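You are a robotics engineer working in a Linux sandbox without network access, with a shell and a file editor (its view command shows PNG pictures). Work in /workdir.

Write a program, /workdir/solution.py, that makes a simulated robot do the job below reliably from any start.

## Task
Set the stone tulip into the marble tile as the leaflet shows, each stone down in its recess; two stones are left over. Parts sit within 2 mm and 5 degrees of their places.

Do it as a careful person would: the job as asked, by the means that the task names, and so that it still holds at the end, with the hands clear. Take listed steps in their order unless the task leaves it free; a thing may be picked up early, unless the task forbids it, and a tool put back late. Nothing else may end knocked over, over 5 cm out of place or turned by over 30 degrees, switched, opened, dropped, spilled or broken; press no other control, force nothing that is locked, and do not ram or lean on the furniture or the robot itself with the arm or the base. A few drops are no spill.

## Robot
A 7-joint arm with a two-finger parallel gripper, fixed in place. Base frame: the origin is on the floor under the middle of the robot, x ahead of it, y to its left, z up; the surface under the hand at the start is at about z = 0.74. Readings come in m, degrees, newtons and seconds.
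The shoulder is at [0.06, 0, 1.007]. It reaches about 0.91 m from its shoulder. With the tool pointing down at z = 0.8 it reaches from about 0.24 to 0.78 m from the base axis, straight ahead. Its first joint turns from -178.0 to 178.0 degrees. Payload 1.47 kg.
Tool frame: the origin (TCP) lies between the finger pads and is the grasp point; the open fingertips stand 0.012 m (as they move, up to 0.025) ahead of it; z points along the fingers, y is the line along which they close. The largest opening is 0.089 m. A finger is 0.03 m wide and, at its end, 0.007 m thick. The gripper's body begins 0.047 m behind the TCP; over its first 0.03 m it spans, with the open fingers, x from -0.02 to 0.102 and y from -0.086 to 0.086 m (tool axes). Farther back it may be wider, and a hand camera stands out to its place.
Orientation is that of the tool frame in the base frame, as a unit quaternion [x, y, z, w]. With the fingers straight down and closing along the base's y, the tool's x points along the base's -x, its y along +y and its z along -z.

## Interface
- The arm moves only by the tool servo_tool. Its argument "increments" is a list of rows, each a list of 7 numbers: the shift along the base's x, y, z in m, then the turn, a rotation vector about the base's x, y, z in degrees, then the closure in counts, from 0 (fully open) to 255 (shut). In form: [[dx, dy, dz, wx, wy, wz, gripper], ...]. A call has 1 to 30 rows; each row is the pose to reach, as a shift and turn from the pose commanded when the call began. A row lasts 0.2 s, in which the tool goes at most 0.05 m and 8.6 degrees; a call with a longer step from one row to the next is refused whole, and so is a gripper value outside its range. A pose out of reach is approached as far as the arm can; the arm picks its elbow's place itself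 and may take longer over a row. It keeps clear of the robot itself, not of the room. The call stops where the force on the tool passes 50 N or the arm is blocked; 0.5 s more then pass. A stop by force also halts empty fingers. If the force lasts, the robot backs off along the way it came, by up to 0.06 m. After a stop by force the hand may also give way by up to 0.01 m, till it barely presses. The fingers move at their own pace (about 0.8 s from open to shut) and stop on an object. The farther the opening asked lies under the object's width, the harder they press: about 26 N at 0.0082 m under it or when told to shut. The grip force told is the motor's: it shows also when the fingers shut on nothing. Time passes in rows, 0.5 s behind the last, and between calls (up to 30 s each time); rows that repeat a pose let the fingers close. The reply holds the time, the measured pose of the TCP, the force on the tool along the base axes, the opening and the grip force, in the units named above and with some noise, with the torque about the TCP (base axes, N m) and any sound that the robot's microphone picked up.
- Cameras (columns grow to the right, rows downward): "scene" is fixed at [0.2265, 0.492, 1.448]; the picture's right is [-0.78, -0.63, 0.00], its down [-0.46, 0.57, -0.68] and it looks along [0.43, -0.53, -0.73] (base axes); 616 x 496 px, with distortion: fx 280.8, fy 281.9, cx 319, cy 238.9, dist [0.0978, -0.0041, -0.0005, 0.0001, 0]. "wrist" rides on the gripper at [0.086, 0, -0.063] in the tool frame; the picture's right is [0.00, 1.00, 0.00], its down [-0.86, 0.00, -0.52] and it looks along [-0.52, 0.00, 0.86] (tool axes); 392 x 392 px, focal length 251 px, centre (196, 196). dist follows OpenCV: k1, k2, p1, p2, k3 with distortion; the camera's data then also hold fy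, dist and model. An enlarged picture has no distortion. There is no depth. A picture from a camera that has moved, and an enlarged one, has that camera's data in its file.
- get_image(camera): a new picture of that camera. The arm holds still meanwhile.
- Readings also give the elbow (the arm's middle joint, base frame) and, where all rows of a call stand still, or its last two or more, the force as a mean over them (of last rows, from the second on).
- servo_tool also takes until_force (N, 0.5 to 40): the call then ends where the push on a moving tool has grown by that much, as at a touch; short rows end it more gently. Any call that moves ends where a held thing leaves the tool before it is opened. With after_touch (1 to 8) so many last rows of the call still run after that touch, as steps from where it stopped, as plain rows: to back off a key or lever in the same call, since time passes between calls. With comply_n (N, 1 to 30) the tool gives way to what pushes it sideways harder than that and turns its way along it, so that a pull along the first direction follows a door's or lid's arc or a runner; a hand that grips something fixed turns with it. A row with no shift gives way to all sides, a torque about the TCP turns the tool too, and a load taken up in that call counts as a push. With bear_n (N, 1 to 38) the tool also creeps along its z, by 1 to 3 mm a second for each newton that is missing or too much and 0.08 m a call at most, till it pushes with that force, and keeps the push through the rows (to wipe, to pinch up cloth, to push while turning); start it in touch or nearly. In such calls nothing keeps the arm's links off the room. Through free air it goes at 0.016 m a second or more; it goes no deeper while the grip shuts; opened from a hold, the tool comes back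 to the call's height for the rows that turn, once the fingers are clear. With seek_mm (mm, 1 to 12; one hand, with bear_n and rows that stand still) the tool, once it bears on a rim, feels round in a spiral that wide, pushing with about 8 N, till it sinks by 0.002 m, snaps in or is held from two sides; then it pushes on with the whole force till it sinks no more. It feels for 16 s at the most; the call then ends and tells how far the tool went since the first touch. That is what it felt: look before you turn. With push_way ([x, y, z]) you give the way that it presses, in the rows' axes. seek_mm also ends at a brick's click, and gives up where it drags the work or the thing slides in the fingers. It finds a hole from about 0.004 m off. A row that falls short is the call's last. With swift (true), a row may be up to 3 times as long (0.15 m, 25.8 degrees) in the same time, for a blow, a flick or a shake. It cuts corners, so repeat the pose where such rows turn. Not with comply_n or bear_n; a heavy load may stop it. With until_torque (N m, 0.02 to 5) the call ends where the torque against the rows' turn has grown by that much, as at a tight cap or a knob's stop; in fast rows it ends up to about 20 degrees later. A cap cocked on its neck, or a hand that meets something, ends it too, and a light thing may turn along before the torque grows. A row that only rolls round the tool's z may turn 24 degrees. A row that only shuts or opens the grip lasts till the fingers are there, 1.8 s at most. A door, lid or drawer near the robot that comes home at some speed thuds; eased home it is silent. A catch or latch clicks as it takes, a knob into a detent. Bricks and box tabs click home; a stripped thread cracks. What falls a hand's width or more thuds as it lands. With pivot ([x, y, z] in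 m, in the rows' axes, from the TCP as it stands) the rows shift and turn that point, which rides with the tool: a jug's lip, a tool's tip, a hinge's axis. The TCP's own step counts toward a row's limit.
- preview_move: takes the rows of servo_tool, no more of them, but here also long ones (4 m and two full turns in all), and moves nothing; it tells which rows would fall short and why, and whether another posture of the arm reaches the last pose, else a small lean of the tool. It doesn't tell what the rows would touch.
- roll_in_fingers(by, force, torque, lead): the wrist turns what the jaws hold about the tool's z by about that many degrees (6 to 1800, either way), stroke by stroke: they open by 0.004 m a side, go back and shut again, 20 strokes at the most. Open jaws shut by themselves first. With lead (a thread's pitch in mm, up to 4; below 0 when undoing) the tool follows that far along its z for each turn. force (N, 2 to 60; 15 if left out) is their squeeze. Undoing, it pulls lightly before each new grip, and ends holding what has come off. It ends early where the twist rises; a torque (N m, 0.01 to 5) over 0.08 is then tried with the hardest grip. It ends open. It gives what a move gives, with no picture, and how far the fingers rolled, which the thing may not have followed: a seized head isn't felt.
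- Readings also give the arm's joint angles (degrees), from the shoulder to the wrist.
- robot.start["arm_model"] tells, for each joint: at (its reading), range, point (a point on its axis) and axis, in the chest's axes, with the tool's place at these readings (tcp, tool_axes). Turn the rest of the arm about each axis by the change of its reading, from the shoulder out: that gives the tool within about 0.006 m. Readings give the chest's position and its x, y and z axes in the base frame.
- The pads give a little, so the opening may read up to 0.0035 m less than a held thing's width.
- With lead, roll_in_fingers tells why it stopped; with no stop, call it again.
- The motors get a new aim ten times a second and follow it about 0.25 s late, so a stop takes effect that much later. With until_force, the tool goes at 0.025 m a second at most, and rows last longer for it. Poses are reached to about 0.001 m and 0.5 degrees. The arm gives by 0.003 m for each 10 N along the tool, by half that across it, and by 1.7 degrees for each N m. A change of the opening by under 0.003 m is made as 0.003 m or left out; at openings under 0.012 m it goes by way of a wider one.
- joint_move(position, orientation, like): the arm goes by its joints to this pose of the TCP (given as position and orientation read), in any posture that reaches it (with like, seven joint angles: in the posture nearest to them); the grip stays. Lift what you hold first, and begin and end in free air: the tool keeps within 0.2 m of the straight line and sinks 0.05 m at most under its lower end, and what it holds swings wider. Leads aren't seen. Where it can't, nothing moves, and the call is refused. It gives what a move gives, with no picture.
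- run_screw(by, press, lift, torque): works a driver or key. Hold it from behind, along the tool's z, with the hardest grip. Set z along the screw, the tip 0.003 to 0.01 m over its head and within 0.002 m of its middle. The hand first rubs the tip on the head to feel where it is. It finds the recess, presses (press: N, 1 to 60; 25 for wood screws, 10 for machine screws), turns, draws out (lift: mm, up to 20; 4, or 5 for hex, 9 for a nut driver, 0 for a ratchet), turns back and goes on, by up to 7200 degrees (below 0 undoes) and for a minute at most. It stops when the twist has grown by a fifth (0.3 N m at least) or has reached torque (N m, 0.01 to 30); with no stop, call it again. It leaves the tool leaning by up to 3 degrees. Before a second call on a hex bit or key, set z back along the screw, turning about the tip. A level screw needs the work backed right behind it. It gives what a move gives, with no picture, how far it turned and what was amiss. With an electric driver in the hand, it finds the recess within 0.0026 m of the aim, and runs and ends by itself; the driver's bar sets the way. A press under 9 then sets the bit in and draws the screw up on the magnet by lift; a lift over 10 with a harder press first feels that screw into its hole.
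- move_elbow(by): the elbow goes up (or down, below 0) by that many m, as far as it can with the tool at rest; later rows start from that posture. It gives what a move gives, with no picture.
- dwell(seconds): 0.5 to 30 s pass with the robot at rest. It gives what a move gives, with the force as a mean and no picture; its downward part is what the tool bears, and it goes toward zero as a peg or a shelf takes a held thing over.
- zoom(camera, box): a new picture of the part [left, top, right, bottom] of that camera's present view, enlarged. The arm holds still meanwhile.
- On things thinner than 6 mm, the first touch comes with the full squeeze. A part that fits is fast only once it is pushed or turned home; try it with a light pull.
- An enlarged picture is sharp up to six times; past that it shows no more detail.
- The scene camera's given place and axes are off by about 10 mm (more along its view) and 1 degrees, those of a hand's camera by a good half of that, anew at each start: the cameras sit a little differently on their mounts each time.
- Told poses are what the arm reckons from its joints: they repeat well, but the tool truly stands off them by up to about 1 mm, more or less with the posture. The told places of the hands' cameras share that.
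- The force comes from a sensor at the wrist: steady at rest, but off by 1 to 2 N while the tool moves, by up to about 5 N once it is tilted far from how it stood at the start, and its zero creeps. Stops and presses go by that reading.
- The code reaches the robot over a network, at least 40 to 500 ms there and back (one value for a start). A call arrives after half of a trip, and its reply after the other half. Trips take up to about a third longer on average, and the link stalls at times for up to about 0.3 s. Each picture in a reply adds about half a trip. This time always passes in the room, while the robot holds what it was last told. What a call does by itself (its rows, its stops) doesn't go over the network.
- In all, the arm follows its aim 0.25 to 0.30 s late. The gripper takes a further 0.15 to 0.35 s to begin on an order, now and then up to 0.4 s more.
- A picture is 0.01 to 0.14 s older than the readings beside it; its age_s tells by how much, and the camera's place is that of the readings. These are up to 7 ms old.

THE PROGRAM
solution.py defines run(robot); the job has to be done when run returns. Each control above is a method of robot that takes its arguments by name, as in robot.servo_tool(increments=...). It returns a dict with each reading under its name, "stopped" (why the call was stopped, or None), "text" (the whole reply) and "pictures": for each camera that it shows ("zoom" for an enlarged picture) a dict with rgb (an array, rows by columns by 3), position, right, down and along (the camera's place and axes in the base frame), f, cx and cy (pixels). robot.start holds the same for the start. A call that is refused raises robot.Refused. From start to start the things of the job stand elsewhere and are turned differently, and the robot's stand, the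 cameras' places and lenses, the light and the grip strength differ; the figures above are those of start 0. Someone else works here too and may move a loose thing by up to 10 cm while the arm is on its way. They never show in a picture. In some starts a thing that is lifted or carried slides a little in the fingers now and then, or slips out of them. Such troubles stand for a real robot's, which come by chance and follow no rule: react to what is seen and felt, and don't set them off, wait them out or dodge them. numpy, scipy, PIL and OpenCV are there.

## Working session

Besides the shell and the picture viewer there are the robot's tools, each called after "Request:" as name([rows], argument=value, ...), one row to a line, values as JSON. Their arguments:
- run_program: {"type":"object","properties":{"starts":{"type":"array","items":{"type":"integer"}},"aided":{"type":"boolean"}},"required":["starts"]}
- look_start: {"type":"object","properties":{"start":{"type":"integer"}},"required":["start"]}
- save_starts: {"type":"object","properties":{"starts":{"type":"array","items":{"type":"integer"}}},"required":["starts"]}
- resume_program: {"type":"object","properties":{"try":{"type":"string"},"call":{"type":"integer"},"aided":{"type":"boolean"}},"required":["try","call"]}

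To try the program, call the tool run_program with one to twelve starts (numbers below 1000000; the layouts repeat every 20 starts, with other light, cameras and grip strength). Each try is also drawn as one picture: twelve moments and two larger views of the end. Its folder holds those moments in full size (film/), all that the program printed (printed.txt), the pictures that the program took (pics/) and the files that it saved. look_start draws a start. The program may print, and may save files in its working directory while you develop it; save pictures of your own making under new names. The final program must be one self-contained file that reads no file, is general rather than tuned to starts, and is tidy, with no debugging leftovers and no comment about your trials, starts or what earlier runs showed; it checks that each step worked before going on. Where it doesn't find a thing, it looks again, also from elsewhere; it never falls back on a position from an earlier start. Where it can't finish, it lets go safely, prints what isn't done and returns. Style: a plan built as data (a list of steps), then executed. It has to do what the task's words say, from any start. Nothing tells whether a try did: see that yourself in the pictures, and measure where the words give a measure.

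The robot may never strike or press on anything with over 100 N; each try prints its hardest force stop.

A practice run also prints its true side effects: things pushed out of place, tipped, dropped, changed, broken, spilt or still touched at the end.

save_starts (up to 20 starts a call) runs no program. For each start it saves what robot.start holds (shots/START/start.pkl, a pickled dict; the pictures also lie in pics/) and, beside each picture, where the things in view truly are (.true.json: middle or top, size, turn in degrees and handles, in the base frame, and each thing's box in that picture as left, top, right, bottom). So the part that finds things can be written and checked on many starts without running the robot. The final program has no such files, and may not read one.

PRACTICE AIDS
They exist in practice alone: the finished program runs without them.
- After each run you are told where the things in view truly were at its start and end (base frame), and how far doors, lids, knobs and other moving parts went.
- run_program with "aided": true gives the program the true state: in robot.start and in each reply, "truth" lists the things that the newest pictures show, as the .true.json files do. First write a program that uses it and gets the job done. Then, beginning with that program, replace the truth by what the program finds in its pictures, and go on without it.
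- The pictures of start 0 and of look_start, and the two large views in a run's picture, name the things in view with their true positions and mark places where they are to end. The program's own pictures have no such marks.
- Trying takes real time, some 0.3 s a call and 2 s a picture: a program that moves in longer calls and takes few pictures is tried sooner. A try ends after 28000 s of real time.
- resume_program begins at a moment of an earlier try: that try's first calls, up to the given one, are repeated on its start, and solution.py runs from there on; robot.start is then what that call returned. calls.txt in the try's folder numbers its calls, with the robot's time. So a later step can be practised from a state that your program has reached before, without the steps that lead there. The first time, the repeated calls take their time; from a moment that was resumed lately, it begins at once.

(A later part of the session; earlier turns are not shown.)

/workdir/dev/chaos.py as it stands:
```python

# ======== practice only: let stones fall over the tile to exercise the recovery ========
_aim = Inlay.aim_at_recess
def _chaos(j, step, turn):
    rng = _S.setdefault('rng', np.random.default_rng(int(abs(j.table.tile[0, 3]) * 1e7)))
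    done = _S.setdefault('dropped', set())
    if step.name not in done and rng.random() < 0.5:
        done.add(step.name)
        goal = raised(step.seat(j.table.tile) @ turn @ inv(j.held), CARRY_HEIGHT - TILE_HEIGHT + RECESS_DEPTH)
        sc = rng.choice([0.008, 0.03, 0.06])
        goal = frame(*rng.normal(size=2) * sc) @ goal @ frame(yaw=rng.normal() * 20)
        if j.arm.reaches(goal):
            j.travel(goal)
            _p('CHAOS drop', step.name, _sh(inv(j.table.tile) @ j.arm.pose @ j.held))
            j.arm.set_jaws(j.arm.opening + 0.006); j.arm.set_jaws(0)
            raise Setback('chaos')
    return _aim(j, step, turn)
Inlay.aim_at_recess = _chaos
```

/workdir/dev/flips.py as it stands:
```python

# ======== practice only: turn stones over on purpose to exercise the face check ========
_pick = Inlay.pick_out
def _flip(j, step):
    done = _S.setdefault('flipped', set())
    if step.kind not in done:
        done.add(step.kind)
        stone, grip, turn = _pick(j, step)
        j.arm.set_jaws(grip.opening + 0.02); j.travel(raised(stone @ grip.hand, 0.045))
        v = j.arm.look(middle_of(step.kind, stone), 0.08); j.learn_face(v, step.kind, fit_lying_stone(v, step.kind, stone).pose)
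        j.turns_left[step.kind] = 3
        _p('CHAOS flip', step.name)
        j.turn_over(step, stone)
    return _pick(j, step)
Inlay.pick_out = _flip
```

Request:
run_program(starts=[110,111,112,113,114,115,116,117,118,119,122,125])

```text
start 110: the program ran to its end; ended at 621 s after 310 calls; force stops 0; side effects: none; picture: runs/032_start110/film.png
truly, at the start (base frame, m): marble tile middle [0.532, 0.233, 0.749], turned -179.0 degrees; blue vase stone middle [0.467, 0.435, 0.746], turned 56.0 degrees; green leaf stone middle [0.637, 0.08, 0.746], turned 168.0 degrees; green leaf stone middle [0.615, 0.536, 0.746], turned 7.0 degrees; red petal stone middle [0.569, -0.069, 0.746], turned 65.0 degrees; orange teardrop stone middle [0.703, 0.32, 0.747], turned 98.0 degrees; orange teardrop stone middle [0.575, -0.182, 0.747], turned 150.0 degrees; teal round stone middle [0.819, 0.059, 0.746], turned -110.0 degrees; teal round stone middle [0.455, 0.501, 0.746], turned 39.0 degrees; purple square stone middle [0.719, 0.364, 0.746], turned -89.0 degrees; purple square stone middle [0.566, 0.09, 0.746], turned -85.0 degrees; black round stone middle [0.625, -0.08, 0.746], turned -90.0 degrees
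truly, at the end (base frame, m): marble tile middle [0.532, 0.233, 0.749], turned -179.0 degrees; blue vase stone middle [0.531, 0.301, 0.759], turned -179.0 degrees; green leaf stone middle [0.576, 0.251, 0.759], turned -127.0 degrees; green leaf stone middle [0.488, 0.249, 0.759], turned -51.0 degrees; red petal stone middle [0.534, 0.172, 0.759], turned -179.0 degrees; orange teardrop stone middle [0.574, 0.185, 0.76], turned -154.0 degrees; orange teardrop stone middle [0.492, 0.183, 0.76], turned 157.0 degrees; teal round stone middle [0.625, 0.188, 0.759], turned -89.0 degrees; teal round stone middle [0.442, 0.184, 0.759], turned 2.0 degrees; purple square stone middle [0.615, 0.298, 0.759], turned -44.0 degrees; purple square stone middle [0.448, 0.295, 0.759], turned -44.0 degrees; black round stone middle [0.625, -0.08, 0.746], turned -90.0 degrees; yellow petal stone middle [0.72, 0.48, 0.746], turned -75.0 degrees; leaflet middle [0.921, 0.336, 0.873], turned -76.0 degrees

start 111: the program ran to its end; ended at 835 s after 343 calls; force stops 0; side effects: none; picture: runs/032_start111/film.png
truly, at the start (base frame, m): marble tile middle [0.635, 0.304, 0.749], turned -93.0 degrees; blue vase stone middle [0.39, 0.472, 0.746], turned -12.0 degrees; green leaf stone middle [0.544, 0.129, 0.746], turned -89.0 degrees; green leaf stone middle [0.606, 0.592, 0.746], turned -176.0 degrees; red petal stone middle [0.711, -0.006, 0.746], turned 92.0 degrees; orange teardrop stone middle [0.746, 0.511, 0.747], turned -70.0 degrees; orange teardrop stone middle [0.548, 0.038, 0.747], turned -129.0 degrees; teal round stone middle [0.651, 0.113, 0.746], turned 135.0 degrees; purple square stone middle [0.465, 0.173, 0.746], turned 174.0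 degrees; black round stone middle [0.625, 0.02, 0.746], turned -90.0 degrees
truly, at the end (base frame, m): marble tile middle [0.635, 0.304, 0.749], turned -93.0 degrees; blue vase stone middle [0.567, 0.308, 0.759], turned -93.0 degrees; green leaf stone middle [0.62, 0.349, 0.759], turned -41.0 degrees; green leaf stone middle [0.614, 0.261, 0.759], turned -145.0 degrees; red petal stone middle [0.695, 0.301, 0.759], turned 87.0 degrees; orange teardrop stone middle [0.686, 0.342, 0.76], turned -69.0 degrees; orange teardrop stone middle [0.681, 0.261, 0.76], turned -117.0 degrees; teal round stone middle [0.677, 0.211, 0.759], turned 133.0 degrees; teal round stone middle [0.686, 0.392, 0.759], turned -115.0 degrees; purple square stone middle [0.576, 0.391, 0.759], turned 42.0 degrees; purple square stone middle [0.567, 0.223, 0.759], turned -138.0 degrees; leaflet middle [0.92, 0.191, 0.873], turned -97.0 degrees; black round stone middle [0.625, 0.02, 0.746], turned -90.0 degrees; yellow petal stone middle [0.72, 0.58, 0.746], turned -75.0 degrees

start 112: the program ran to its end; ended at 884 s after 454 calls; force stops 0; side effects: none; picture: runs/032_start112/film.png
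truly, at the start (base frame, m): marble tile middle [0.431, 0.289, 0.749], turned -160.0 degrees; blue vase stone middle [0.551, 0.526, 0.746], turned -141.0 degrees; green leaf stone middle [0.701, 0.132, 0.746], turned -98.0 degrees; green leaf stone middle [0.643, 0.606, 0.746], turned -101.0 degrees; red petal stone middle [0.709, -0.024, 0.746], turned 104.0 degrees; orange teardrop stone middle [0.68, 0.281, 0.747], turned 85.0 degrees; orange teardrop stone middle [0.474, -0.055, 0.747], turned -115.0 degrees; teal round stone middle [0.731, 0.06, 0.746], turned 50.0 degrees; teal round stone middle [0.566, 0.622, 0.746], turned 164.0 degrees; purple square stone middle [0.566, 0.465, 0.746], turned -180.0 degrees; purple square stone middle [0.65, 0.18, 0.746], turned -167.0 degrees
truly, at the end (base frame, m): marble tile middle [0.431, 0.289, 0.749], turned -160.0 degrees; blue vase stone middle [0.408, 0.353, 0.759], turned -159.0 degrees; green leaf stone middle [0.466, 0.321, 0.759], turned -107.0 degrees; green leaf stone middle [0.384, 0.29, 0.759], turned -32.0 degrees; red petal stone middle [0.453, 0.232, 0.759], turned -160.0 degrees; orange teardrop stone middle [0.487, 0.258, 0.76], turned -135.0 degrees; orange teardrop stone middle [0.41, 0.23, 0.76], turned 177.0 degrees; teal round stone middle [0.533, 0.278, 0.759], turned 66.0 degrees; teal round stone middle [0.362, 0.214, 0.759], turned 157.0 degrees; purple square stone middle [0.488, 0.378, 0.759], turned 155.0 degrees; purple square stone middle [0.33, 0.32, 0.759], turned -115.0 degrees; black round stone middle [0.625, -0.03, 0.746], turned -90.0 degrees; yellow petal stone middle [0.72, 0.53, 0.746], turned -75.0 degrees; leaflet middle [0.89, 0.342, 0.873], turned -93.0 degrees

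start 113: the program ran to its end; ended at 1014 s after 512 calls; force stops 0; side effects: none; picture: runs/032_start113/film.png
truly, at the start (base frame, m): marble tile middle [0.396, 0.161, 0.749], turned -149.0 degrees; blue vase stone middle [0.506, 0.4, 0.746], turned 11.0 degrees; green leaf stone middle [0.627, 0.125, 0.746], turned 64.0 degrees; green leaf stone middle [0.572, 0.36, 0.746], turned 2.0 degrees; red petal stone middle [0.865, -0.088, 0.746], turned -56.0 degrees; orange teardrop stone middle [0.721, 0.376, 0.747], turned -63.0 degrees; orange teardrop stone middle [0.402, -0.024, 0.747], turned 70.0 degrees; teal round stone middle [0.654, 0.034, 0.746], turned 77.0 degrees; teal round stone middle [0.483, 0.499, 0.746], turned -54.0 degrees; purple square stone middle [0.668, 0.307, 0.746], turned 128.0 degrees; purple square stone middle [0.643, 0.181, 0.746], turned 106.0 degrees; black round stone middle [0.625, -0.08, 0.746], turned -90.0 degrees
truly, at the end (base frame, m): marble tile middle [0.396, 0.161, 0.749], turned -149.0 degrees; blue vase stone middle [0.361, 0.22, 0.759], turned -149.0 degrees; green leaf stone middle [0.425, 0.2, 0.759], turned 83.0 degrees; green leaf stone middle [0.349, 0.154, 0.759], turned -21.0 degrees; red petal stone middle [0.427, 0.11, 0.759], turned 31.0 degrees; orange teardrop stone middle [0.386, 0.099, 0.76], turned -173.0 degrees; orange teardrop stone middle [0.456, 0.141, 0.76], turned -126.0 degrees; teal round stone middle [0.497, 0.168, 0.759], turned 98.0 degrees; teal round stone middle [0.342, 0.075, 0.759], turned 143.0 degrees; purple square stone middle [0.291, 0.173, 0.759], turned 76.0 degrees; purple square stone middle [0.436, 0.259, 0.759], turned 166.0 degrees

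start 114: the program ran to its end; ended at 939 s after 415 calls; force stops 0; side effects: none; picture: runs/032_start114/film.png
truly, at the start (base frame, m): marble tile middle [0.506, 0.135, 0.749], turned -163.0 degrees; blue vase stone middle [0.482, 0.323, 0.746], turned -95.0 degrees; green leaf stone middle [0.747, -0.029, 0.746], turned 36.0 degrees; green leaf stone middle [0.649, 0.389, 0.746], turned -36.0 degrees; red petal stone middle [0.814, -0.26, 0.746], turned 140.0 degrees; orange teardrop stone middle [0.748, 0.238, 0.747], turned -81.0 degrees; orange teardrop stone middle [0.508, -0.036, 0.747], turned -62.0 degrees; teal round stone middle [0.717, -0.156, 0.746], turned 173.0 degrees; teal round stone middle [0.579, 0.399, 0.746], turned -82.0 degrees; purple square stone middle [0.686, 0.305, 0.746], turned -47.0 degrees; purple square stone middle [0.663, -0.038, 0.746], turned -1.0 degrees
truly, at the end (base frame, m): marble tile middle [0.506, 0.135, 0.749], turned -163.0 degrees; blue vase stone middle [0.487, 0.2, 0.759], turned -164.0 degrees; green leaf stone middle [0.459, 0.139, 0.759], turned 145.0 degrees; green leaf stone middle [0.543, 0.165, 0.759], turned -112.0 degrees; red petal stone middle [0.523, 0.077, 0.759], turned -163.0 degrees; orange teardrop stone middle [0.481, 0.077, 0.76], turned 173.0 degrees; orange teardrop stone middle [0.559, 0.101, 0.76], turned -139.0 degrees; teal round stone middle [0.432, 0.065, 0.759], turned -163.0 degrees; teal round stone middle [0.607, 0.117, 0.759], turned -96.0 degrees; purple square stone middle [0.568, 0.22, 0.759], turned -29.0 degrees; purple square stone middle [0.407, 0.172, 0.759], turned 61.0 degrees; black round stone middle [0.625, -0.18, 0.746], turned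 -90.0 degrees; yellow petal stone middle [0.72, 0.38, 0.746], turned -75.0 degrees; leaflet middle [0.921, 0.15, 0.873], turned -89.0 degrees

start 115: the program ran to its end; ended at 872 s after 409 calls; force stops 0; side effects: none; picture: runs/032_start115/film.png
truly, at the start (base frame, m): marble tile middle [0.395, 0.16, 0.749], turned 110.0 degrees; blue vase stone middle [0.554, 0.362, 0.746], turned -72.0 degrees; green leaf stone middle [0.655, 0.109, 0.746], turned -139.0 degrees; green leaf stone middle [0.574, 0.444, 0.746], turned -97.0 degrees; red petal stone middle [0.71, 0.037, 0.746], turned 12.0 degrees; orange teardrop stone middle [0.658, 0.364, 0.747], turned -79.0 degrees; orange teardrop stone middle [0.498, -0.071, 0.747], turned 82.0 degrees; teal round stone middle [0.742, -0.065, 0.746], turned 34.0 degrees; teal round stone middle [0.396, 0.364, 0.746], turned 18.0 degrees; purple square stone middle [0.731, 0.257, 0.746], turned -180.0 degrees; purple square stone middle [0.679, -0.078, 0.746], turned -160.0 degrees; yellow petal stone middle [0.72, 0.43, 0.746], turned -75.0 degrees
truly, at the end (base frame, m): marble tile middle [0.46, 0.184, 0.749], turned 110.0 degrees; blue vase stone middle [0.524, 0.207, 0.759], turned 110.0 degrees; green leaf stone middle [0.491, 0.148, 0.759], turned -18.0 degrees; green leaf stone middle [0.462, 0.232, 0.759], turned -122.0 degrees; red petal stone middle [0.403, 0.164, 0.759], turned 110.0 degrees; orange teardrop stone middle [0.401, 0.206, 0.76], turned 85.0 degrees; orange teardrop stone middle [0.428, 0.129, 0.76], turned 134.0 degrees; teal round stone middle [0.386, 0.254, 0.759], turned 88.0 degrees; teal round stone middle [0.447, 0.083, 0.759], turned -2.0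 degrees; purple square stone middle [0.549, 0.127, 0.759], turned 155.0 degrees; purple square stone middle [0.492, 0.284, 0.759], turned -115.0 degrees; black round stone middle [0.625, -0.13, 0.746], turned -90.0 degrees; yellow petal stone middle [0.72, 0.43, 0.746], turned -75.0 degrees

start 116: the program ran to its end; ended at 831 s after 360 calls; force stops 0; side effects: none; picture: runs/032_start116/film.png
truly, at the start (base frame, m): marble tile middle [0.447, 0.275, 0.749], turned -5.0 degrees; blue vase stone middle [0.532, 0.482, 0.746], turned -42.0 degrees; green leaf stone middle [0.643, 0.137, 0.746], turned -22.0 degrees; green leaf stone middle [0.609, 0.474, 0.746], turned 49.0 degrees; red petal stone middle [0.738, -0.096, 0.746], turned 101.0 degrees; orange teardrop stone middle [0.734, 0.423, 0.747], turned 150.0 degrees; orange teardrop stone middle [0.678, -0.129, 0.747], turned -9.0 degrees; teal round stone middle [0.753, 0.115, 0.746], turned 51.0 degrees; teal round stone middle [0.454, 0.488, 0.746], turned -144.0 degrees; purple square stone middle [0.788, 0.345, 0.746], turned 34.0 degrees; purple square stone middle [0.678, 0.057, 0.746], turned 62.0 degrees; black round stone middle [0.625, -0.03, 0.746], turned -90.0 degrees
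truly, at the end (base frame, m): marble tile middle [0.447, 0.276, 0.749], turned -5.0 degrees; blue vase stone middle [0.442, 0.208, 0.759], turned -5.0 degrees; green leaf stone middle [0.402, 0.261, 0.759], turned 47.0 degrees; green leaf stone middle [0.49, 0.254, 0.759], turned 123.0 degrees; red petal stone middle [0.452, 0.335, 0.759], turned 175.0 degrees; orange teardrop stone middle [0.411, 0.327, 0.76], turned 19.0 degrees; orange teardrop stone middle [0.492, 0.32, 0.76], turned -29.0 degrees; teal round stone middle [0.542, 0.314, 0.759], turned 85.0 degrees; teal round stone middle [0.361, 0.329, 0.759], turned -162.0 degrees; purple square stone middle [0.525, 0.204, 0.759], turned 40.0 degrees; purple square stone middle [0.358, 0.219, 0.759], turned 131.0 degrees; black round stone middle [0.625, -0.03, 0.746], turned -90.0 degrees; yellow petal stone middle [0.72, 0.53, 0.746], turned -75.0 degrees

start 117: the program ran to its end; ended at 605 s after 296 calls; force stops 0; side effects: none; picture: runs/032_start117/film.png
truly, at the start (base frame, m): marble tile middle [0.498, 0.284, 0.749], turned 177.0 degrees; blue vase stone middle [0.515, 0.471, 0.746], turned -24.0 degrees; green leaf stone middle [0.689, 0.184, 0.746], turned 110.0 degrees; green leaf stone middle [0.642, 0.562, 0.746], turned -27.0 degrees; red petal stone middle [0.744, 0.019, 0.746], turned 164.0 degrees; orange teardrop stone middle [0.758, 0.361, 0.747], turned -52.0 degrees; orange teardrop stone middle [0.395, 0.002, 0.747], turned 86.0 degrees; teal round stone middle [0.701, 0.101, 0.746], turned 156.0 degrees; teal round stone middle [0.434, 0.51, 0.746], turned -114.0 degrees; purple square stone middle [0.72, 0.433, 0.746], turned -71.0 degrees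; purple square stone middle [0.495, 0.118, 0.746], turned -78.0 degrees
truly, at the end (base frame, m): marble tile middle [0.498, 0.284, 0.749], turned 177.0 degrees; blue vase stone middle [0.501, 0.352, 0.759], turned 177.0 degrees; green leaf stone middle [0.542, 0.3, 0.759], turned 49.0 degrees; green leaf stone middle [0.455, 0.304, 0.759], turned -55.0 degrees; red petal stone middle [0.495, 0.224, 0.759], turned 177.0 degrees; orange teardrop stone middle [0.536, 0.235, 0.76], turned -159.0 degrees; orange teardrop stone middle [0.455, 0.238, 0.76], turned 153.0 degrees; teal round stone middle [0.587, 0.234, 0.759], turned 177.0 degrees; teal round stone middle [0.405, 0.242, 0.759], turned -138.0 degrees; purple square stone middle [0.585, 0.344, 0.759], turned -48.0 degrees; purple square stone middle [0.417, 0.351, 0.759], turned -48.0 degrees; black round stone middle [0.625, 0.02, 0.746], turned -90.0 degrees; yellow petal stone middle [0.72, 0.58, 0.746], turned -75.0 degrees; leaflet middle [0.939, 0.307, 0.873], turned -87.0 degrees

start 118: the program ran to its end; ended at 945 s after 505 calls; force stops 0; side effects: none; picture: runs/032_start118/film.png
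truly, at the start (base frame, m): marble tile middle [0.467, 0.231, 0.749], turned -176.0 degrees; blue vase stone middle [0.504, 0.402, 0.746], turned -143.0 degrees; green leaf stone middle [0.655, 0.151, 0.746], turned -112.0 degrees; green leaf stone middle [0.687, 0.584, 0.746], turned -26.0 degrees; red petal stone middle [0.72, -0.108, 0.746], turned 3.0 degrees; orange teardrop stone middle [0.645, 0.291, 0.747], turned 6.0 degrees; orange teardrop stone middle [0.485, -0.095, 0.747], turned 42.0 degrees; teal round stone middle [0.634, 0.092, 0.746], turned -100.0 degrees; teal round stone middle [0.423, 0.407, 0.746], turned -93.0 degrees; purple square stone middle [0.605, 0.418, 0.746], turned 152.0 degrees; purple square stone middle [0.516, -0.005, 0.746], turned -66.0 degrees
truly, at the end (base frame, m): marble tile middle [0.37, 0.257, 0.749], turned -177.0 degrees; blue vase stone middle [0.367, 0.325, 0.759], turned -177.0 degrees; green leaf stone middle [0.413, 0.277, 0.759], turned -125.0 degrees; green leaf stone middle [0.325, 0.272, 0.759], turned -49.0 degrees; red petal stone middle [0.373, 0.197, 0.759], turned 3.0 degrees; orange teardrop stone middle [0.331, 0.206, 0.76], turned 159.0 degrees; orange teardrop stone middle [0.413, 0.21, 0.76], turned -153.0 degrees; teal round stone middle [0.281, 0.206, 0.759], turned 70.0 degrees; teal round stone middle [0.463, 0.216, 0.759], turned -109.0 degrees; purple square stone middle [0.451, 0.324, 0.759], turned 138.0 degrees; purple square stone middle [0.283, 0.317, 0.759], turned -42.0 degrees; black round stone middle [0.625, -0.08, 0.746], turned -90.0 degrees; yellow petal stone middle [0.72, 0.48, 0.746], turned -75.0 degrees

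start 119: the program ran to its end; ended at 665 s after 353 calls; force stops 0; side effects: none; picture: runs/032_start119/film.png
truly, at the start (base frame, m): marble tile middle [0.643, 0.225, 0.749], turned 92.0 degrees; blue vase stone middle [0.442, 0.275, 0.746], turned 129.0 degrees; green leaf stone middle [0.597, 0.009, 0.746], turned -140.0 degrees; green leaf stone middle [0.555, 0.492, 0.746], turned 126.0 degrees; red petal stone middle [0.712, -0.089, 0.746], turned -148.0 degrees; orange teardrop stone middle [0.8, 0.381, 0.747], turned -50.0 degrees; orange teardrop stone middle [0.572, -0.219, 0.747], turned -179.0 degrees; teal round stone middle [0.696, 0.06, 0.746], turned 27.0 degrees; teal round stone middle [0.502, 0.427, 0.746], turned 6.0 degrees; purple square stone middle [0.552, 0.427, 0.746], turned 174.0 degrees; purple square stone middle [0.536, 0.037, 0.746], turned 76.0 degrees; black round stone middle [0.625, -0.08, 0.746], turned -90.0 degrees
truly, at the end (base frame, m): marble tile middle [0.643, 0.225, 0.749], turned 92.0 degrees; blue vase stone middle [0.712, 0.227, 0.759], turned 92.0 degrees; green leaf stone middle [0.663, 0.181, 0.759], turned -36.0 degrees; green leaf stone middle [0.659, 0.27, 0.759], turned 40.0 degrees; red petal stone middle [0.583, 0.222, 0.759], turned -88.0 degrees; orange teardrop stone middle [0.597, 0.182, 0.76], turned 116.0 degrees; orange teardrop stone middle [0.594, 0.264, 0.76], turned 68.0 degrees; teal round stone middle [0.6, 0.132, 0.759], turned 25.0 degrees; teal round stone middle [0.594, 0.314, 0.759], turned 2.0 degrees; purple square stone middle [0.704, 0.311, 0.759], turned 137.0 degrees; purple square stone middle [0.711, 0.143, 0.759], turned 137.0 degrees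; leaflet middle [0.932, 0.082, 0.873], turned -102.0 degrees; black round stone middle [0.625, -0.08, 0.746], turned -90.0 degrees; yellow petal stone middle [0.72, 0.48, 0.746], turned -75.0 degrees

start 122: the program ran to its end; ended at 757 s after 344 calls; force stops 0; side effects: none; picture: runs/032_start122/film.png
truly, at the start (base frame, m): marble tile middle [0.515, 0.27, 0.749], turned -101.0 degrees; blue vase stone middle [0.513, 0.563, 0.746], turned -104.0 degrees; green leaf stone middle [0.636, 0.078, 0.746], turned -85.0 degrees; green leaf stone middle [0.598, 0.641, 0.746], turned 60.0 degrees; red petal stone middle [0.722, -0.037, 0.746], turned 44.0 degrees; orange teardrop stone middle [0.668, 0.404, 0.747], turned -178.0 degrees; orange teardrop stone middle [0.459, 0.064, 0.747], turned -148.0 degrees; teal round stone middle [0.707, 0.069, 0.746], turned 133.0 degrees; teal round stone middle [0.348, 0.526, 0.746], turned 39.0 degrees; purple square stone middle [0.698, 0.483, 0.746], turned -68.0 degrees; purple square stone middle [0.557, 0.08, 0.746], turned 164.0 degrees; black round stone middle [0.625, 0.02, 0.746], turned -90.0 degrees
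truly, at the end (base frame, m): marble tile middle [0.515, 0.27, 0.749], turned -101.0 degrees; blue vase stone middle [0.448, 0.283, 0.759], turned -101.0 degrees; green leaf stone middle [0.506, 0.317, 0.759], turned -49.0 degrees; green leaf stone middle [0.489, 0.23, 0.759], turned 27.0 degrees; red petal stone middle [0.573, 0.258, 0.759], turned 79.0 degrees; orange teardrop stone middle [0.57, 0.301, 0.76], turned -78.0 degrees; orange teardrop stone middle [0.554, 0.221, 0.76], turned -125.0 degrees; teal round stone middle [0.542, 0.172, 0.759], turned 79.0 degrees; teal round stone middle [0.578, 0.35, 0.759], turned 12.0 degrees; purple square stone middle [0.469, 0.365, 0.759], turned -56.0 degrees; purple square stone middle [0.436, 0.2, 0.759], turned -146.0 degrees; black round stone middle [0.625, 0.02, 0.746], turned -90.0 degrees; leaflet middle [0.863, 0.19, 0.873], turned -89.0 degrees; yellow petal stone middle [0.72, 0.58, 0.746], turned -75.0 degrees

start 125: the program ran to its end; ended at 1026 s after 476 calls; force stops 0; side effects: none; picture: runs/032_start125/film.png
truly, at the start (base frame, m): marble tile middle [0.589, 0.26, 0.749], turned -1.0 degrees; blue vase stone middle [0.459, 0.404, 0.746], turned 17.0 degrees; green leaf stone middle [0.622, 0.097, 0.746], turned 45.0 degrees; green leaf stone middle [0.535, 0.489, 0.746], turned 46.0 degrees; red petal stone middle [0.893, 0.025, 0.746], turned -161.0 degrees; orange teardrop stone middle [0.657, 0.466, 0.747], turned 61.0 degrees; orange teardrop stone middle [0.441, 0.012, 0.747], turned 110.0 degrees; teal round stone middle [0.741, 0.044, 0.746], turned 131.0 degrees; teal round stone middle [0.366, 0.544, 0.746], turned 68.0 degrees; purple square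 stone middle [0.627, 0.416, 0.746], turned 77.0 degrees; purple square stone middle [0.436, 0.167, 0.746], turned 38.0 degrees; black round stone middle [0.625, 0.02, 0.746], turned -90.0 degrees
truly, at the end (base frame, m): marble tile middle [0.589, 0.26, 0.749], turned -1.0 degrees; blue vase stone middle [0.587, 0.192, 0.759], turned -1.0 degrees; green leaf stone middle [0.545, 0.243, 0.759], turned 51.0 degrees; green leaf stone middle [0.633, 0.241, 0.759], turned -53.0 degrees; red petal stone middle [0.59, 0.319, 0.759], turned 179.0 degrees; orange teardrop stone middle [0.548, 0.309, 0.76], turned 23.0 degrees; orange teardrop stone middle [0.631, 0.307, 0.76], turned -25.0 degrees; teal round stone middle [0.681, 0.304, 0.759], turned 156.0 degrees; teal round stone middle [0.499, 0.307, 0.759], turned 44.0 degrees; purple square stone middle [0.672, 0.194, 0.759], turned 44.0 degrees; purple square stone middle [0.504, 0.197, 0.759], turned 44.0 degrees; black round stone middle [0.625, 0.02, 0.746], turned -90.0 degrees; leaflet middle [0.937, 0.319, 0.873], turned -104.0 degrees; yellow petal stone middle [0.72, 0.58, 0.746], turned -75.0 degrees
```

```bash
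cd /workdir && for s in 110 111 112 113 114 115 116 117 118 119 122 125; do echo "== $s"; grep -h "Setback\|UPSIDE\|All ten\|Not done\|PRESS_HOME\|SOUND\|SHORT" runs/032_start$s/printed.txt | sed 's/the move was stopped in row.*held thing.*/SLIP/' | cut -c1-130; done
```

```text
== 110
Setback: the jaws closed to 0 mm, not on the orange teardrop stone.
[ 352.6]   stop SHORT err [-0.6 -2.5  0.8] F [-0.3, 0.3, 0.1] w 0.0889 [10.0, 16.6, 21.3, 103.9, -6.6, 61.1, -72.4]
All ten stones are down in their recesses.
== 111
Setback: SLIP
All ten stones are down in their recesses.
== 112
Setback: SLIP
[ 396.7]  PRESS_HOME
Setback: SLIP
Setback: SLIP
Setback: SLIP
All ten stones are down in their recesses.
== 113
Setback: the blue vase stone is not where it was.
Setback: the green leaf stone has slid in the jaws.
[ 464.7]  PRESS_HOME
Setback: SLIP
Setback: the orange teardrop stone has slid in the jaws.
Setback: SLIP
All ten stones are down in their recesses.
== 114
Setback: the blue vase stone has slid in the jaws.
Setback: SLIP
Setback: SLIP
All ten stones are down in their recesses.
== 115
Setback: the tile is not where it was.
Setback: the teal round stone has slid in the jaws.
Setback: the purple square stone has slid in the jaws.
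All ten stones are down in their recesses.
== 116
Setback: SLIP
All ten stones are down in their recesses.
== 117
All ten stones are down in their recesses.
== 118
Setback: the tile is not where it was.
[ 149.4]   stop SHORT err [-0.6 -2.6  0.1] F [0.0, 0.0, 0.1] w 0.0888 [14.1, -10.7, 24.1, 133.1, 5.7, 56.7, -4.8]
Setback: SLIP
Setback: the purple square stone has slid in the jaws.
Setback: SLIP
[ 765.0]   stop SHORT err [ 1.1 -2.4  0.7] F [0.4, -0.3, -0.4] w 0.0888 [22.9, -9.4, 21.3, 132.0, 4.1, 57.0, -77.5]
Setback: the purple square stone has slid in the jaws.
[ 883.6]   stop SHORT err [ 1.   2.4 -0.7] F [0.4, -0.2, -0.3] w 0.0888 [22.8, -8.4, 22.3, 131.3, 3.5, 56.7, -76.8]
All ten stones are down in their recesses.
== 119
Setback: the green leaf stone has slid in the jaws.
Setback: SLIP
All ten stones are down in their recesses.
== 122
Setback: the green leaf stone is not where it was.
All ten stones are down in their recesses.
== 125
Setback: SLIP
[ 546.1]  FACE orange teardrop UPSIDE DOWN [0.07, 0.07, 0.1, 0.1, 0.05, 0.05, 0.11, 0.11, 0.15, 0.1, 0.08, 0.09, 0.0, 0.02, 0.04, 
Setback: SLIP
Setback: the jaws closed to 0 mm, not on the orange teardrop stone.
All ten stones are down in their recesses.
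```

```bash
cd /workdir && sed -n '/STEP middle petal/,/STEP left round/p' runs/032_start125/printed.txt | grep -v "unwind\|shows_down\|inspect" | cut -c1-170 | head -90
```

```text
[ 211.0] STEP middle petal
[ 217.8]  pic32 lying red petal [893.05  24.91 741.23  18.48   0.09  -0.02] sup 0.88
[ 217.8]  FETCH r 0.833
[ 217.8]  GRIP w 52 pitch 35 twist 18 z 2.4
[ 221.2]  PERCH [2.1, 46.8, -0.4, 98.4, -1.0, -15.1, 1.1]
[ 231.6]  pic33 take d [ 0.7  -0.13  0.19  0.01 -0.    0.  ] sup 0.91 
[ 240.1]  took w 0.052 of 0.0521 grip [-0.6  -0.03 29.04  1.51 34.91  0.03] pitch 35 r 0.833 q [-4.9, 77.2, 12.6, 40.4, 4.1, 30.8, -28.8]
[ 250.7]   stop stopped in row 18: the force on the tool changed by as much as was ask err [ 0.6 -0.1 12.5] F [0.0, 0.9, -0.4] w 0.052 
[ 252.9]  PUT DOWN [657.1  -63.1  771.1   18.87  34.9   -0.14]
[ 252.9]  PERCH [-42.3, 38.8, 35.6, 123.6, 9.8, -6.0, -47.6]
[ 263.5]  pic34 lying red petal [657.78 -63.13 741.07  16.91  -0.06   0.05] sup 0.92
[ 271.5]  pic35 take d [-0.44  0.7   0.22  0.06  0.01 -0.12] sup 0.90 
[ 280.1]  took w 0.0239 of 0.0240 grip [ 0.    0.   30.75 90.   -0.    0.  ] pitch 0 r 0.601 q [-20.0, 40.4, 16.8, 94.8, -15.0, 47.0, -103.5]
[ 280.1]  pic36 measure_held d [-0.2   0.45 -0.11 -0.06  0.    0.04] sup 0.83 held [  1.21   0.09 -30.82 -89.76   0.04   0.03]
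[ 288.3]  pic37 insert/fit_tile d [-0.37 -0.02 -0.04  0.07  0.   -0.  ] sup 0.71 
[ 288.3]  pic38 insert/measure_held d [ 0.03 -0.07 -0.07  0.13  0.    0.04] sup 0.85 held [  1.14   0.06 -30.88 -89.64   0.04   0.07]
[ 296.5]   stop stopped in row 27: the force on the tool changed by as much as was ask err [-0.3  0.3  8.3] F [0.2, 0.7, 1.1] w 0.0239 
[ 302.5] STEP left teardrop
[ 309.9]  pic40 lying orange teardrop [657.33 465.54 740.82  61.22   0.    -0.01] sup 0.87
[ 309.9]  FETCH r 0.757
[ 309.9]  GRIP w 22 pitch 25 twist -62 z 2.0
[ 313.6]  PERCH [29.6, 38.0, 13.4, 117.0, 16.7, -25.8, -20.0]
[ 324.5]  pic41 take d [0.38 0.33 0.04 0.04 0.   0.05] sup 0.90 
[ 333.5]  took w 0.0221 of 0.0220 grip [ -0.28  -6.79  30.99 -86.22  24.99  -0.  ] pitch 25 r 0.757 q [50.1, 74.0, -18.6, 38.8, -6.8, 59.7, 74.0]
[ 344.4]   stop stopped in row 18: the force on the tool changed by as much as was ask err [ 0.5  0.1 11.5] F [0.0, 0.3, 0.7] w 0.0221 
[ 346.5]  PUT DOWN [405.7  469.   771.8    4.11  25.1    0.03]
[ 354.3]  pic42 lying orange teardrop [398.47 469.24 740.75  89.96  -0.05   0.  ] sup 0.88
[ 360.3]  pic43 take d [-0.23 -0.22 -0.36  0.53 -0.01 -0.02] sup 0.86 
[ 369.3]  took w 0.0221 of 0.0220 grip [  0.   -6.   30.8 -90.   -0.    0. ] pitch 0 r 0.578 q [55.2, 36.0, -1.7, 100.6, 1.4, 43.6, 52.4]
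[ 369.3]  pic44 measure_held d [ 0.06  0.73 -0.03 -0.7  -0.   -0.01] sup 0.83 held [ -6.64   0.27 -31.04  89.33   0.06  -0.02]
[ 375.5]  pic45 insert/fit_tile d [ 0.15 -0.69 -0.04  0.09  0.01 -0.01] sup 0.69 
[ 375.5]  pic46 insert/measure_held d [ 0.03 -0.01 -0.04 -0.06  0.   -0.02] sup 0.82 held [ -6.63   0.31 -31.08  89.27   0.06  -0.04]
[ 383.2]   stop stopped in row 25: the force on the tool changed by as much as was ask err [-0.1  0.4 10.5] F [0.4, 0.7, 0.5] w 0.0221 
[ 388.4]   stop stopped in row 16: the force on the tool changed by as much as was ask err [ 0.  -0.2  7.5] F [0.1, 0.0, 0.8] w 0.0221 
[ 394.5] STEP right teardrop
[ 400.9]  pic48 lying orange teardrop [441.7   12.06 740.69 109.93  -0.02   0.02] sup 0.85
[ 405.9]  pic49 take d [ 0.2   0.4  -0.24  0.07 -0.01  0.02] sup 0.86 
[ 414.5]  took w 0.0221 of 0.0220 grip [  0.   -6.   30.8 -90.   -0.    0. ] pitch 0 r 0.382 q [27.5, 8.4, -24.3, 146.2, 7.1, 26.4, -23.2]
[ 414.5]  pic50 measure_held d [-0.14  0.15 -0.01 -0.56  0.    0.02] sup 0.84 held [ -6.16   0.24 -30.17  89.28   0.32   0.  ]
[ 419.1]   stop stopped in row 8: the held thing left the tool; the commanded pose is  err [-138.7 -219.5    0.2] F [0.5, 0.0, 0.4] w 0.0 [37.4, 9.9, -26.4, 134.8, 7.0, 3
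Setback: the move was stopped in row 8: the held thing left the tool; the commanded pose is now the measured one.
[ 422.6]  PERCH [37.3, 9.9, -26.2, 134.8, 7.0, 36.7, 17.4]
[ 449.9] chart ora(0.484,0.040;0.0) tea(0.741,0.044;0.1) pur(0.436,0.168;0.3) tea(0.367,0.542;0.3) red(1.011,-0.124;0.5) pur(0.628,0.415;0.5) yel(0.718,0.577;0.9) ora(0.6
[ 466.7] chart ora(0.484,0.040;0.0) tea(0.741,0.044;0.1) pur(0.436,0.168;0.3) tea(0.367,0.542;0.3) pur(0.628,0.416;0.5) red(1.011,-0.124;0.5) yel(0.718,0.577;0.9) ora(0.6
[ 466.7] STEP right teardrop
[ 472.0]  pic63 lying orange teardrop [485.03  40.1  740.8  102.09  -0.    -0.02] sup 0.39
[ 472.0]  pic63 lying orange teardrop [480.39  40.44 740.85  96.07  -0.     0.02] sup 0.37
[ 477.4]  pic64 lying orange teardrop [484.02  39.21 740.92  95.85  -0.01   0.  ] sup 0.34
[ 477.4]  pic64 lying orange teardrop [484.    39.23 740.95  95.85  -0.01   0.01] sup 0.34
[ 487.2]  pic65 lying orange teardrop [481.49  38.55 740.81 102.99   0.    -0.01] sup 0.37
[ 487.2]  pic65 lying orange teardrop [481.49  38.56 740.8  103.22  -0.     0.  ] sup 0.37
[ 487.2]  pic63 ATTITUDE orange teardrop [484.46  32.58 749.39   5.3  -74.27 -89.47] SUP 0.85
[ 487.2]  FETCH r 0.426
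[ 487.2]  GRIP w 44 pitch 0 twist 90 z 0.9
[ 500.1]  pic66 take d [ 0.02  0.07 -0.05  0.19 -0.07  0.38] sup 0.87 
[ 508.7]  took w 0.0437 of 0.0437 grip [-15.24  -4.66   6.54  70.66  89.75 -54.93] pitch 0 r 0.426 q [1.1, 14.0, 4.0, 138.3, -2.4, 27.8, -87.8]
[ 518.2]   stop stopped in row 18: the force on the tool changed by as much as was ask err [ 0.1 -0.1 11.3] F [0.9, -0.6, 0.3] w 0.0437 
[ 520.4]  PUT DOWN [518.4  -35.9  766.8   96.89  50.12  -0.  ]
[ 530.4]  pic67 lying orange teardrop [517.83 -34.1  740.91  75.51   0.03   0.06] sup 0.87
[ 532.4]  pic68  d [ 0.16 -0.11 -0.1   0.12  0.02  0.04] sup 0.89 
[ 537.1]  pic69  d [-0.11  0.51 -0.1  -0.02  0.   -0.02] sup 0.84 
[ 546.1]  pic70  d [-0.26  0.01 -0.21  0.34 -0.01 -0.  ] sup 0.88 
[ 546.1]  FACE orange teardrop UPSIDE DOWN [0.07, 0.07, 0.1, 0.1, 0.05, 0.05, 0.11, 0.11, 0.15, 0.1, 0.08, 0.09, 0.0, 0.02, 0.04, 0.01, 0.01, -0.0] true tilt []
[ 546.1]  TURN_OVER right teardrop
[ 546.1]  FETCH r 0.459
[ 546.1]  GRIP w 44 pitch 55 twist -102 z 2.0
[ 553.5]  pic71 take d [-0.01  0.26  0.06 -0.4  -0.53  0.28] sup 0.92 
[ 562.4]  took w 0.0439 of 0.0441 grip [ -10.65   -0.08  -14.73    0.6   -55.03 -179.89] pitch 55 r 0.459 q [23.7, 39.8, -7.4, 105.6, -41.3, 74.9, 147.6]
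[ 573.0]   stop stopped in row 18: the force on the tool changed by as much as was ask err [ 0.4 -0.1 11.5] F [0.4, -0.1, 0.2] w 0.0439 
[ 575.2]  PUT DOWN [ 512.1   -42.3   768.   -103.1   -25.08    0.16]
[ 585.4]  pic72 lying orange teardrop [518.64 -24.67 740.88  88.75   0.01   0.01] sup 0.37
[ 585.4]  pic72 lying orange teardrop [518.6  -24.64 740.85  89.04   0.01   0.01] sup 0.37
[ 590.9]  pic73 lying orange teardrop [511.07 -21.44 740.82  67.55   0.02   0.  ] sup 0.30
[ 590.9]  pic73 lying orange teardrop [516.58 -22.63 740.85  65.86   0.     0.01] sup 0.35
[ 600.5]  pic74 lying orange teardrop [516.25 -24.12 740.92  70.69  -0.03   0.01] sup 0.41
[ 600.5]  pic74 lying orange teardrop [516.25 -24.09 740.89  70.69  -0.02   0.01] sup 0.41
[ 600.5]  pic72 ATTITUDE orange teardrop [516.29 -17.87 749.89 168.9   84.82 -92.34] SUP 0.86
[ 600.5]  FETCH r 0.454
[ 600.5]  GRIP w 45 pitch 0 twist 78 z 1.0
[ 612.1]  pic75 take d [ 0.05  0.05  0.29 -0.14 -0.14  0.26] sup 0.89 
[ 620.8]  took w 0.0445 of 0.0446 grip [-15.32  -1.5    6.55 -77.22  88.41  82.38] pitch 0 r 0.454 q [-21.5, 19.0, 17.9, 131.5, -11.4, 30.9, -69.4]
[ 630.2]   stop stopped in row 18: the force on the tool changed by as much as was ask err [ 0.1 -0.  11.5] F [0.3, -0.5, 0.7] w 0.0445 
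[ 632.4]  PUT DOWN [513.1  -34.2  767.    72.27  49.91  -0.1 ]
[ 641.2]  pic76 lying orange teardrop [513.83 -28.77 740.85  61.15  -0.01   0.06] sup 0.90
[ 643.3]  pic77  d [-0.18  0.11 -0.19  0.04  0.01  0.03] sup 0.89 
[ 643.3]  FACE orange teardrop ok [0.74, 0.74, 0.75, 0.73, 0.92, 0.84] true tilt []
[ 648.9]  pic78 take d [-0.19 -0.21 -0.24  0.18 -0.01  0.02] sup 0.90 
[ 657.7]  took w 0.0221 of 0.0220 grip [  0.   -6.   30.8 -90.   -0.    0. ] pitch 0 r 0.455 q [-27.9, 19.4, 23.3, 130.4, -13.7, 32.5, 34.7]
[ 657.7]  pic79 measure_held d [ 0.21  0.31 -0.03  0.17 -0.01  0.02] sup 0.80 held [ -6.     0.07 -31.23  90.33  -0.21  -0.07]
[ 662.1]   stop stopped in row 6: the held thing left the tool; the commanded pose is  err [ -90.6 -275.    -0.1] F [0.7, 0.0, 0.9] w 0.0 [-20.5, 16.7, 24.1, 125.6, -10.6
```

```bash
cd /workdir && cat mk.sh && awk 'length>120 {print FILENAME": "FNR}' src/*.py; wc -l src/*.py; ls runs | tail -15
```

```text
#!/bin/bash
cd /workdir
cat src/[0-8]*.py > solution.py
[ "$1" = final ] || cat dev/debug.py >> solution.py
[ "$1" = chaos ] && cat dev/chaos.py >> solution.py
[ "$1" = flips ] && cat dev/flips.py >> solution.py
python -c "import solution" && wc -l solution.py
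  221 src/1_model.py
  475 src/2_vision.py
  151 src/3_arm.py
  125 src/4_table.py
  587 src/5_job.py
 1559 total
029_start55
030_start50
031_start100
032_start110
032_start111
032_start112
032_start113
032_start114
032_start115
032_start116
032_start117
032_start118
032_start119
032_start122
032_start125
```

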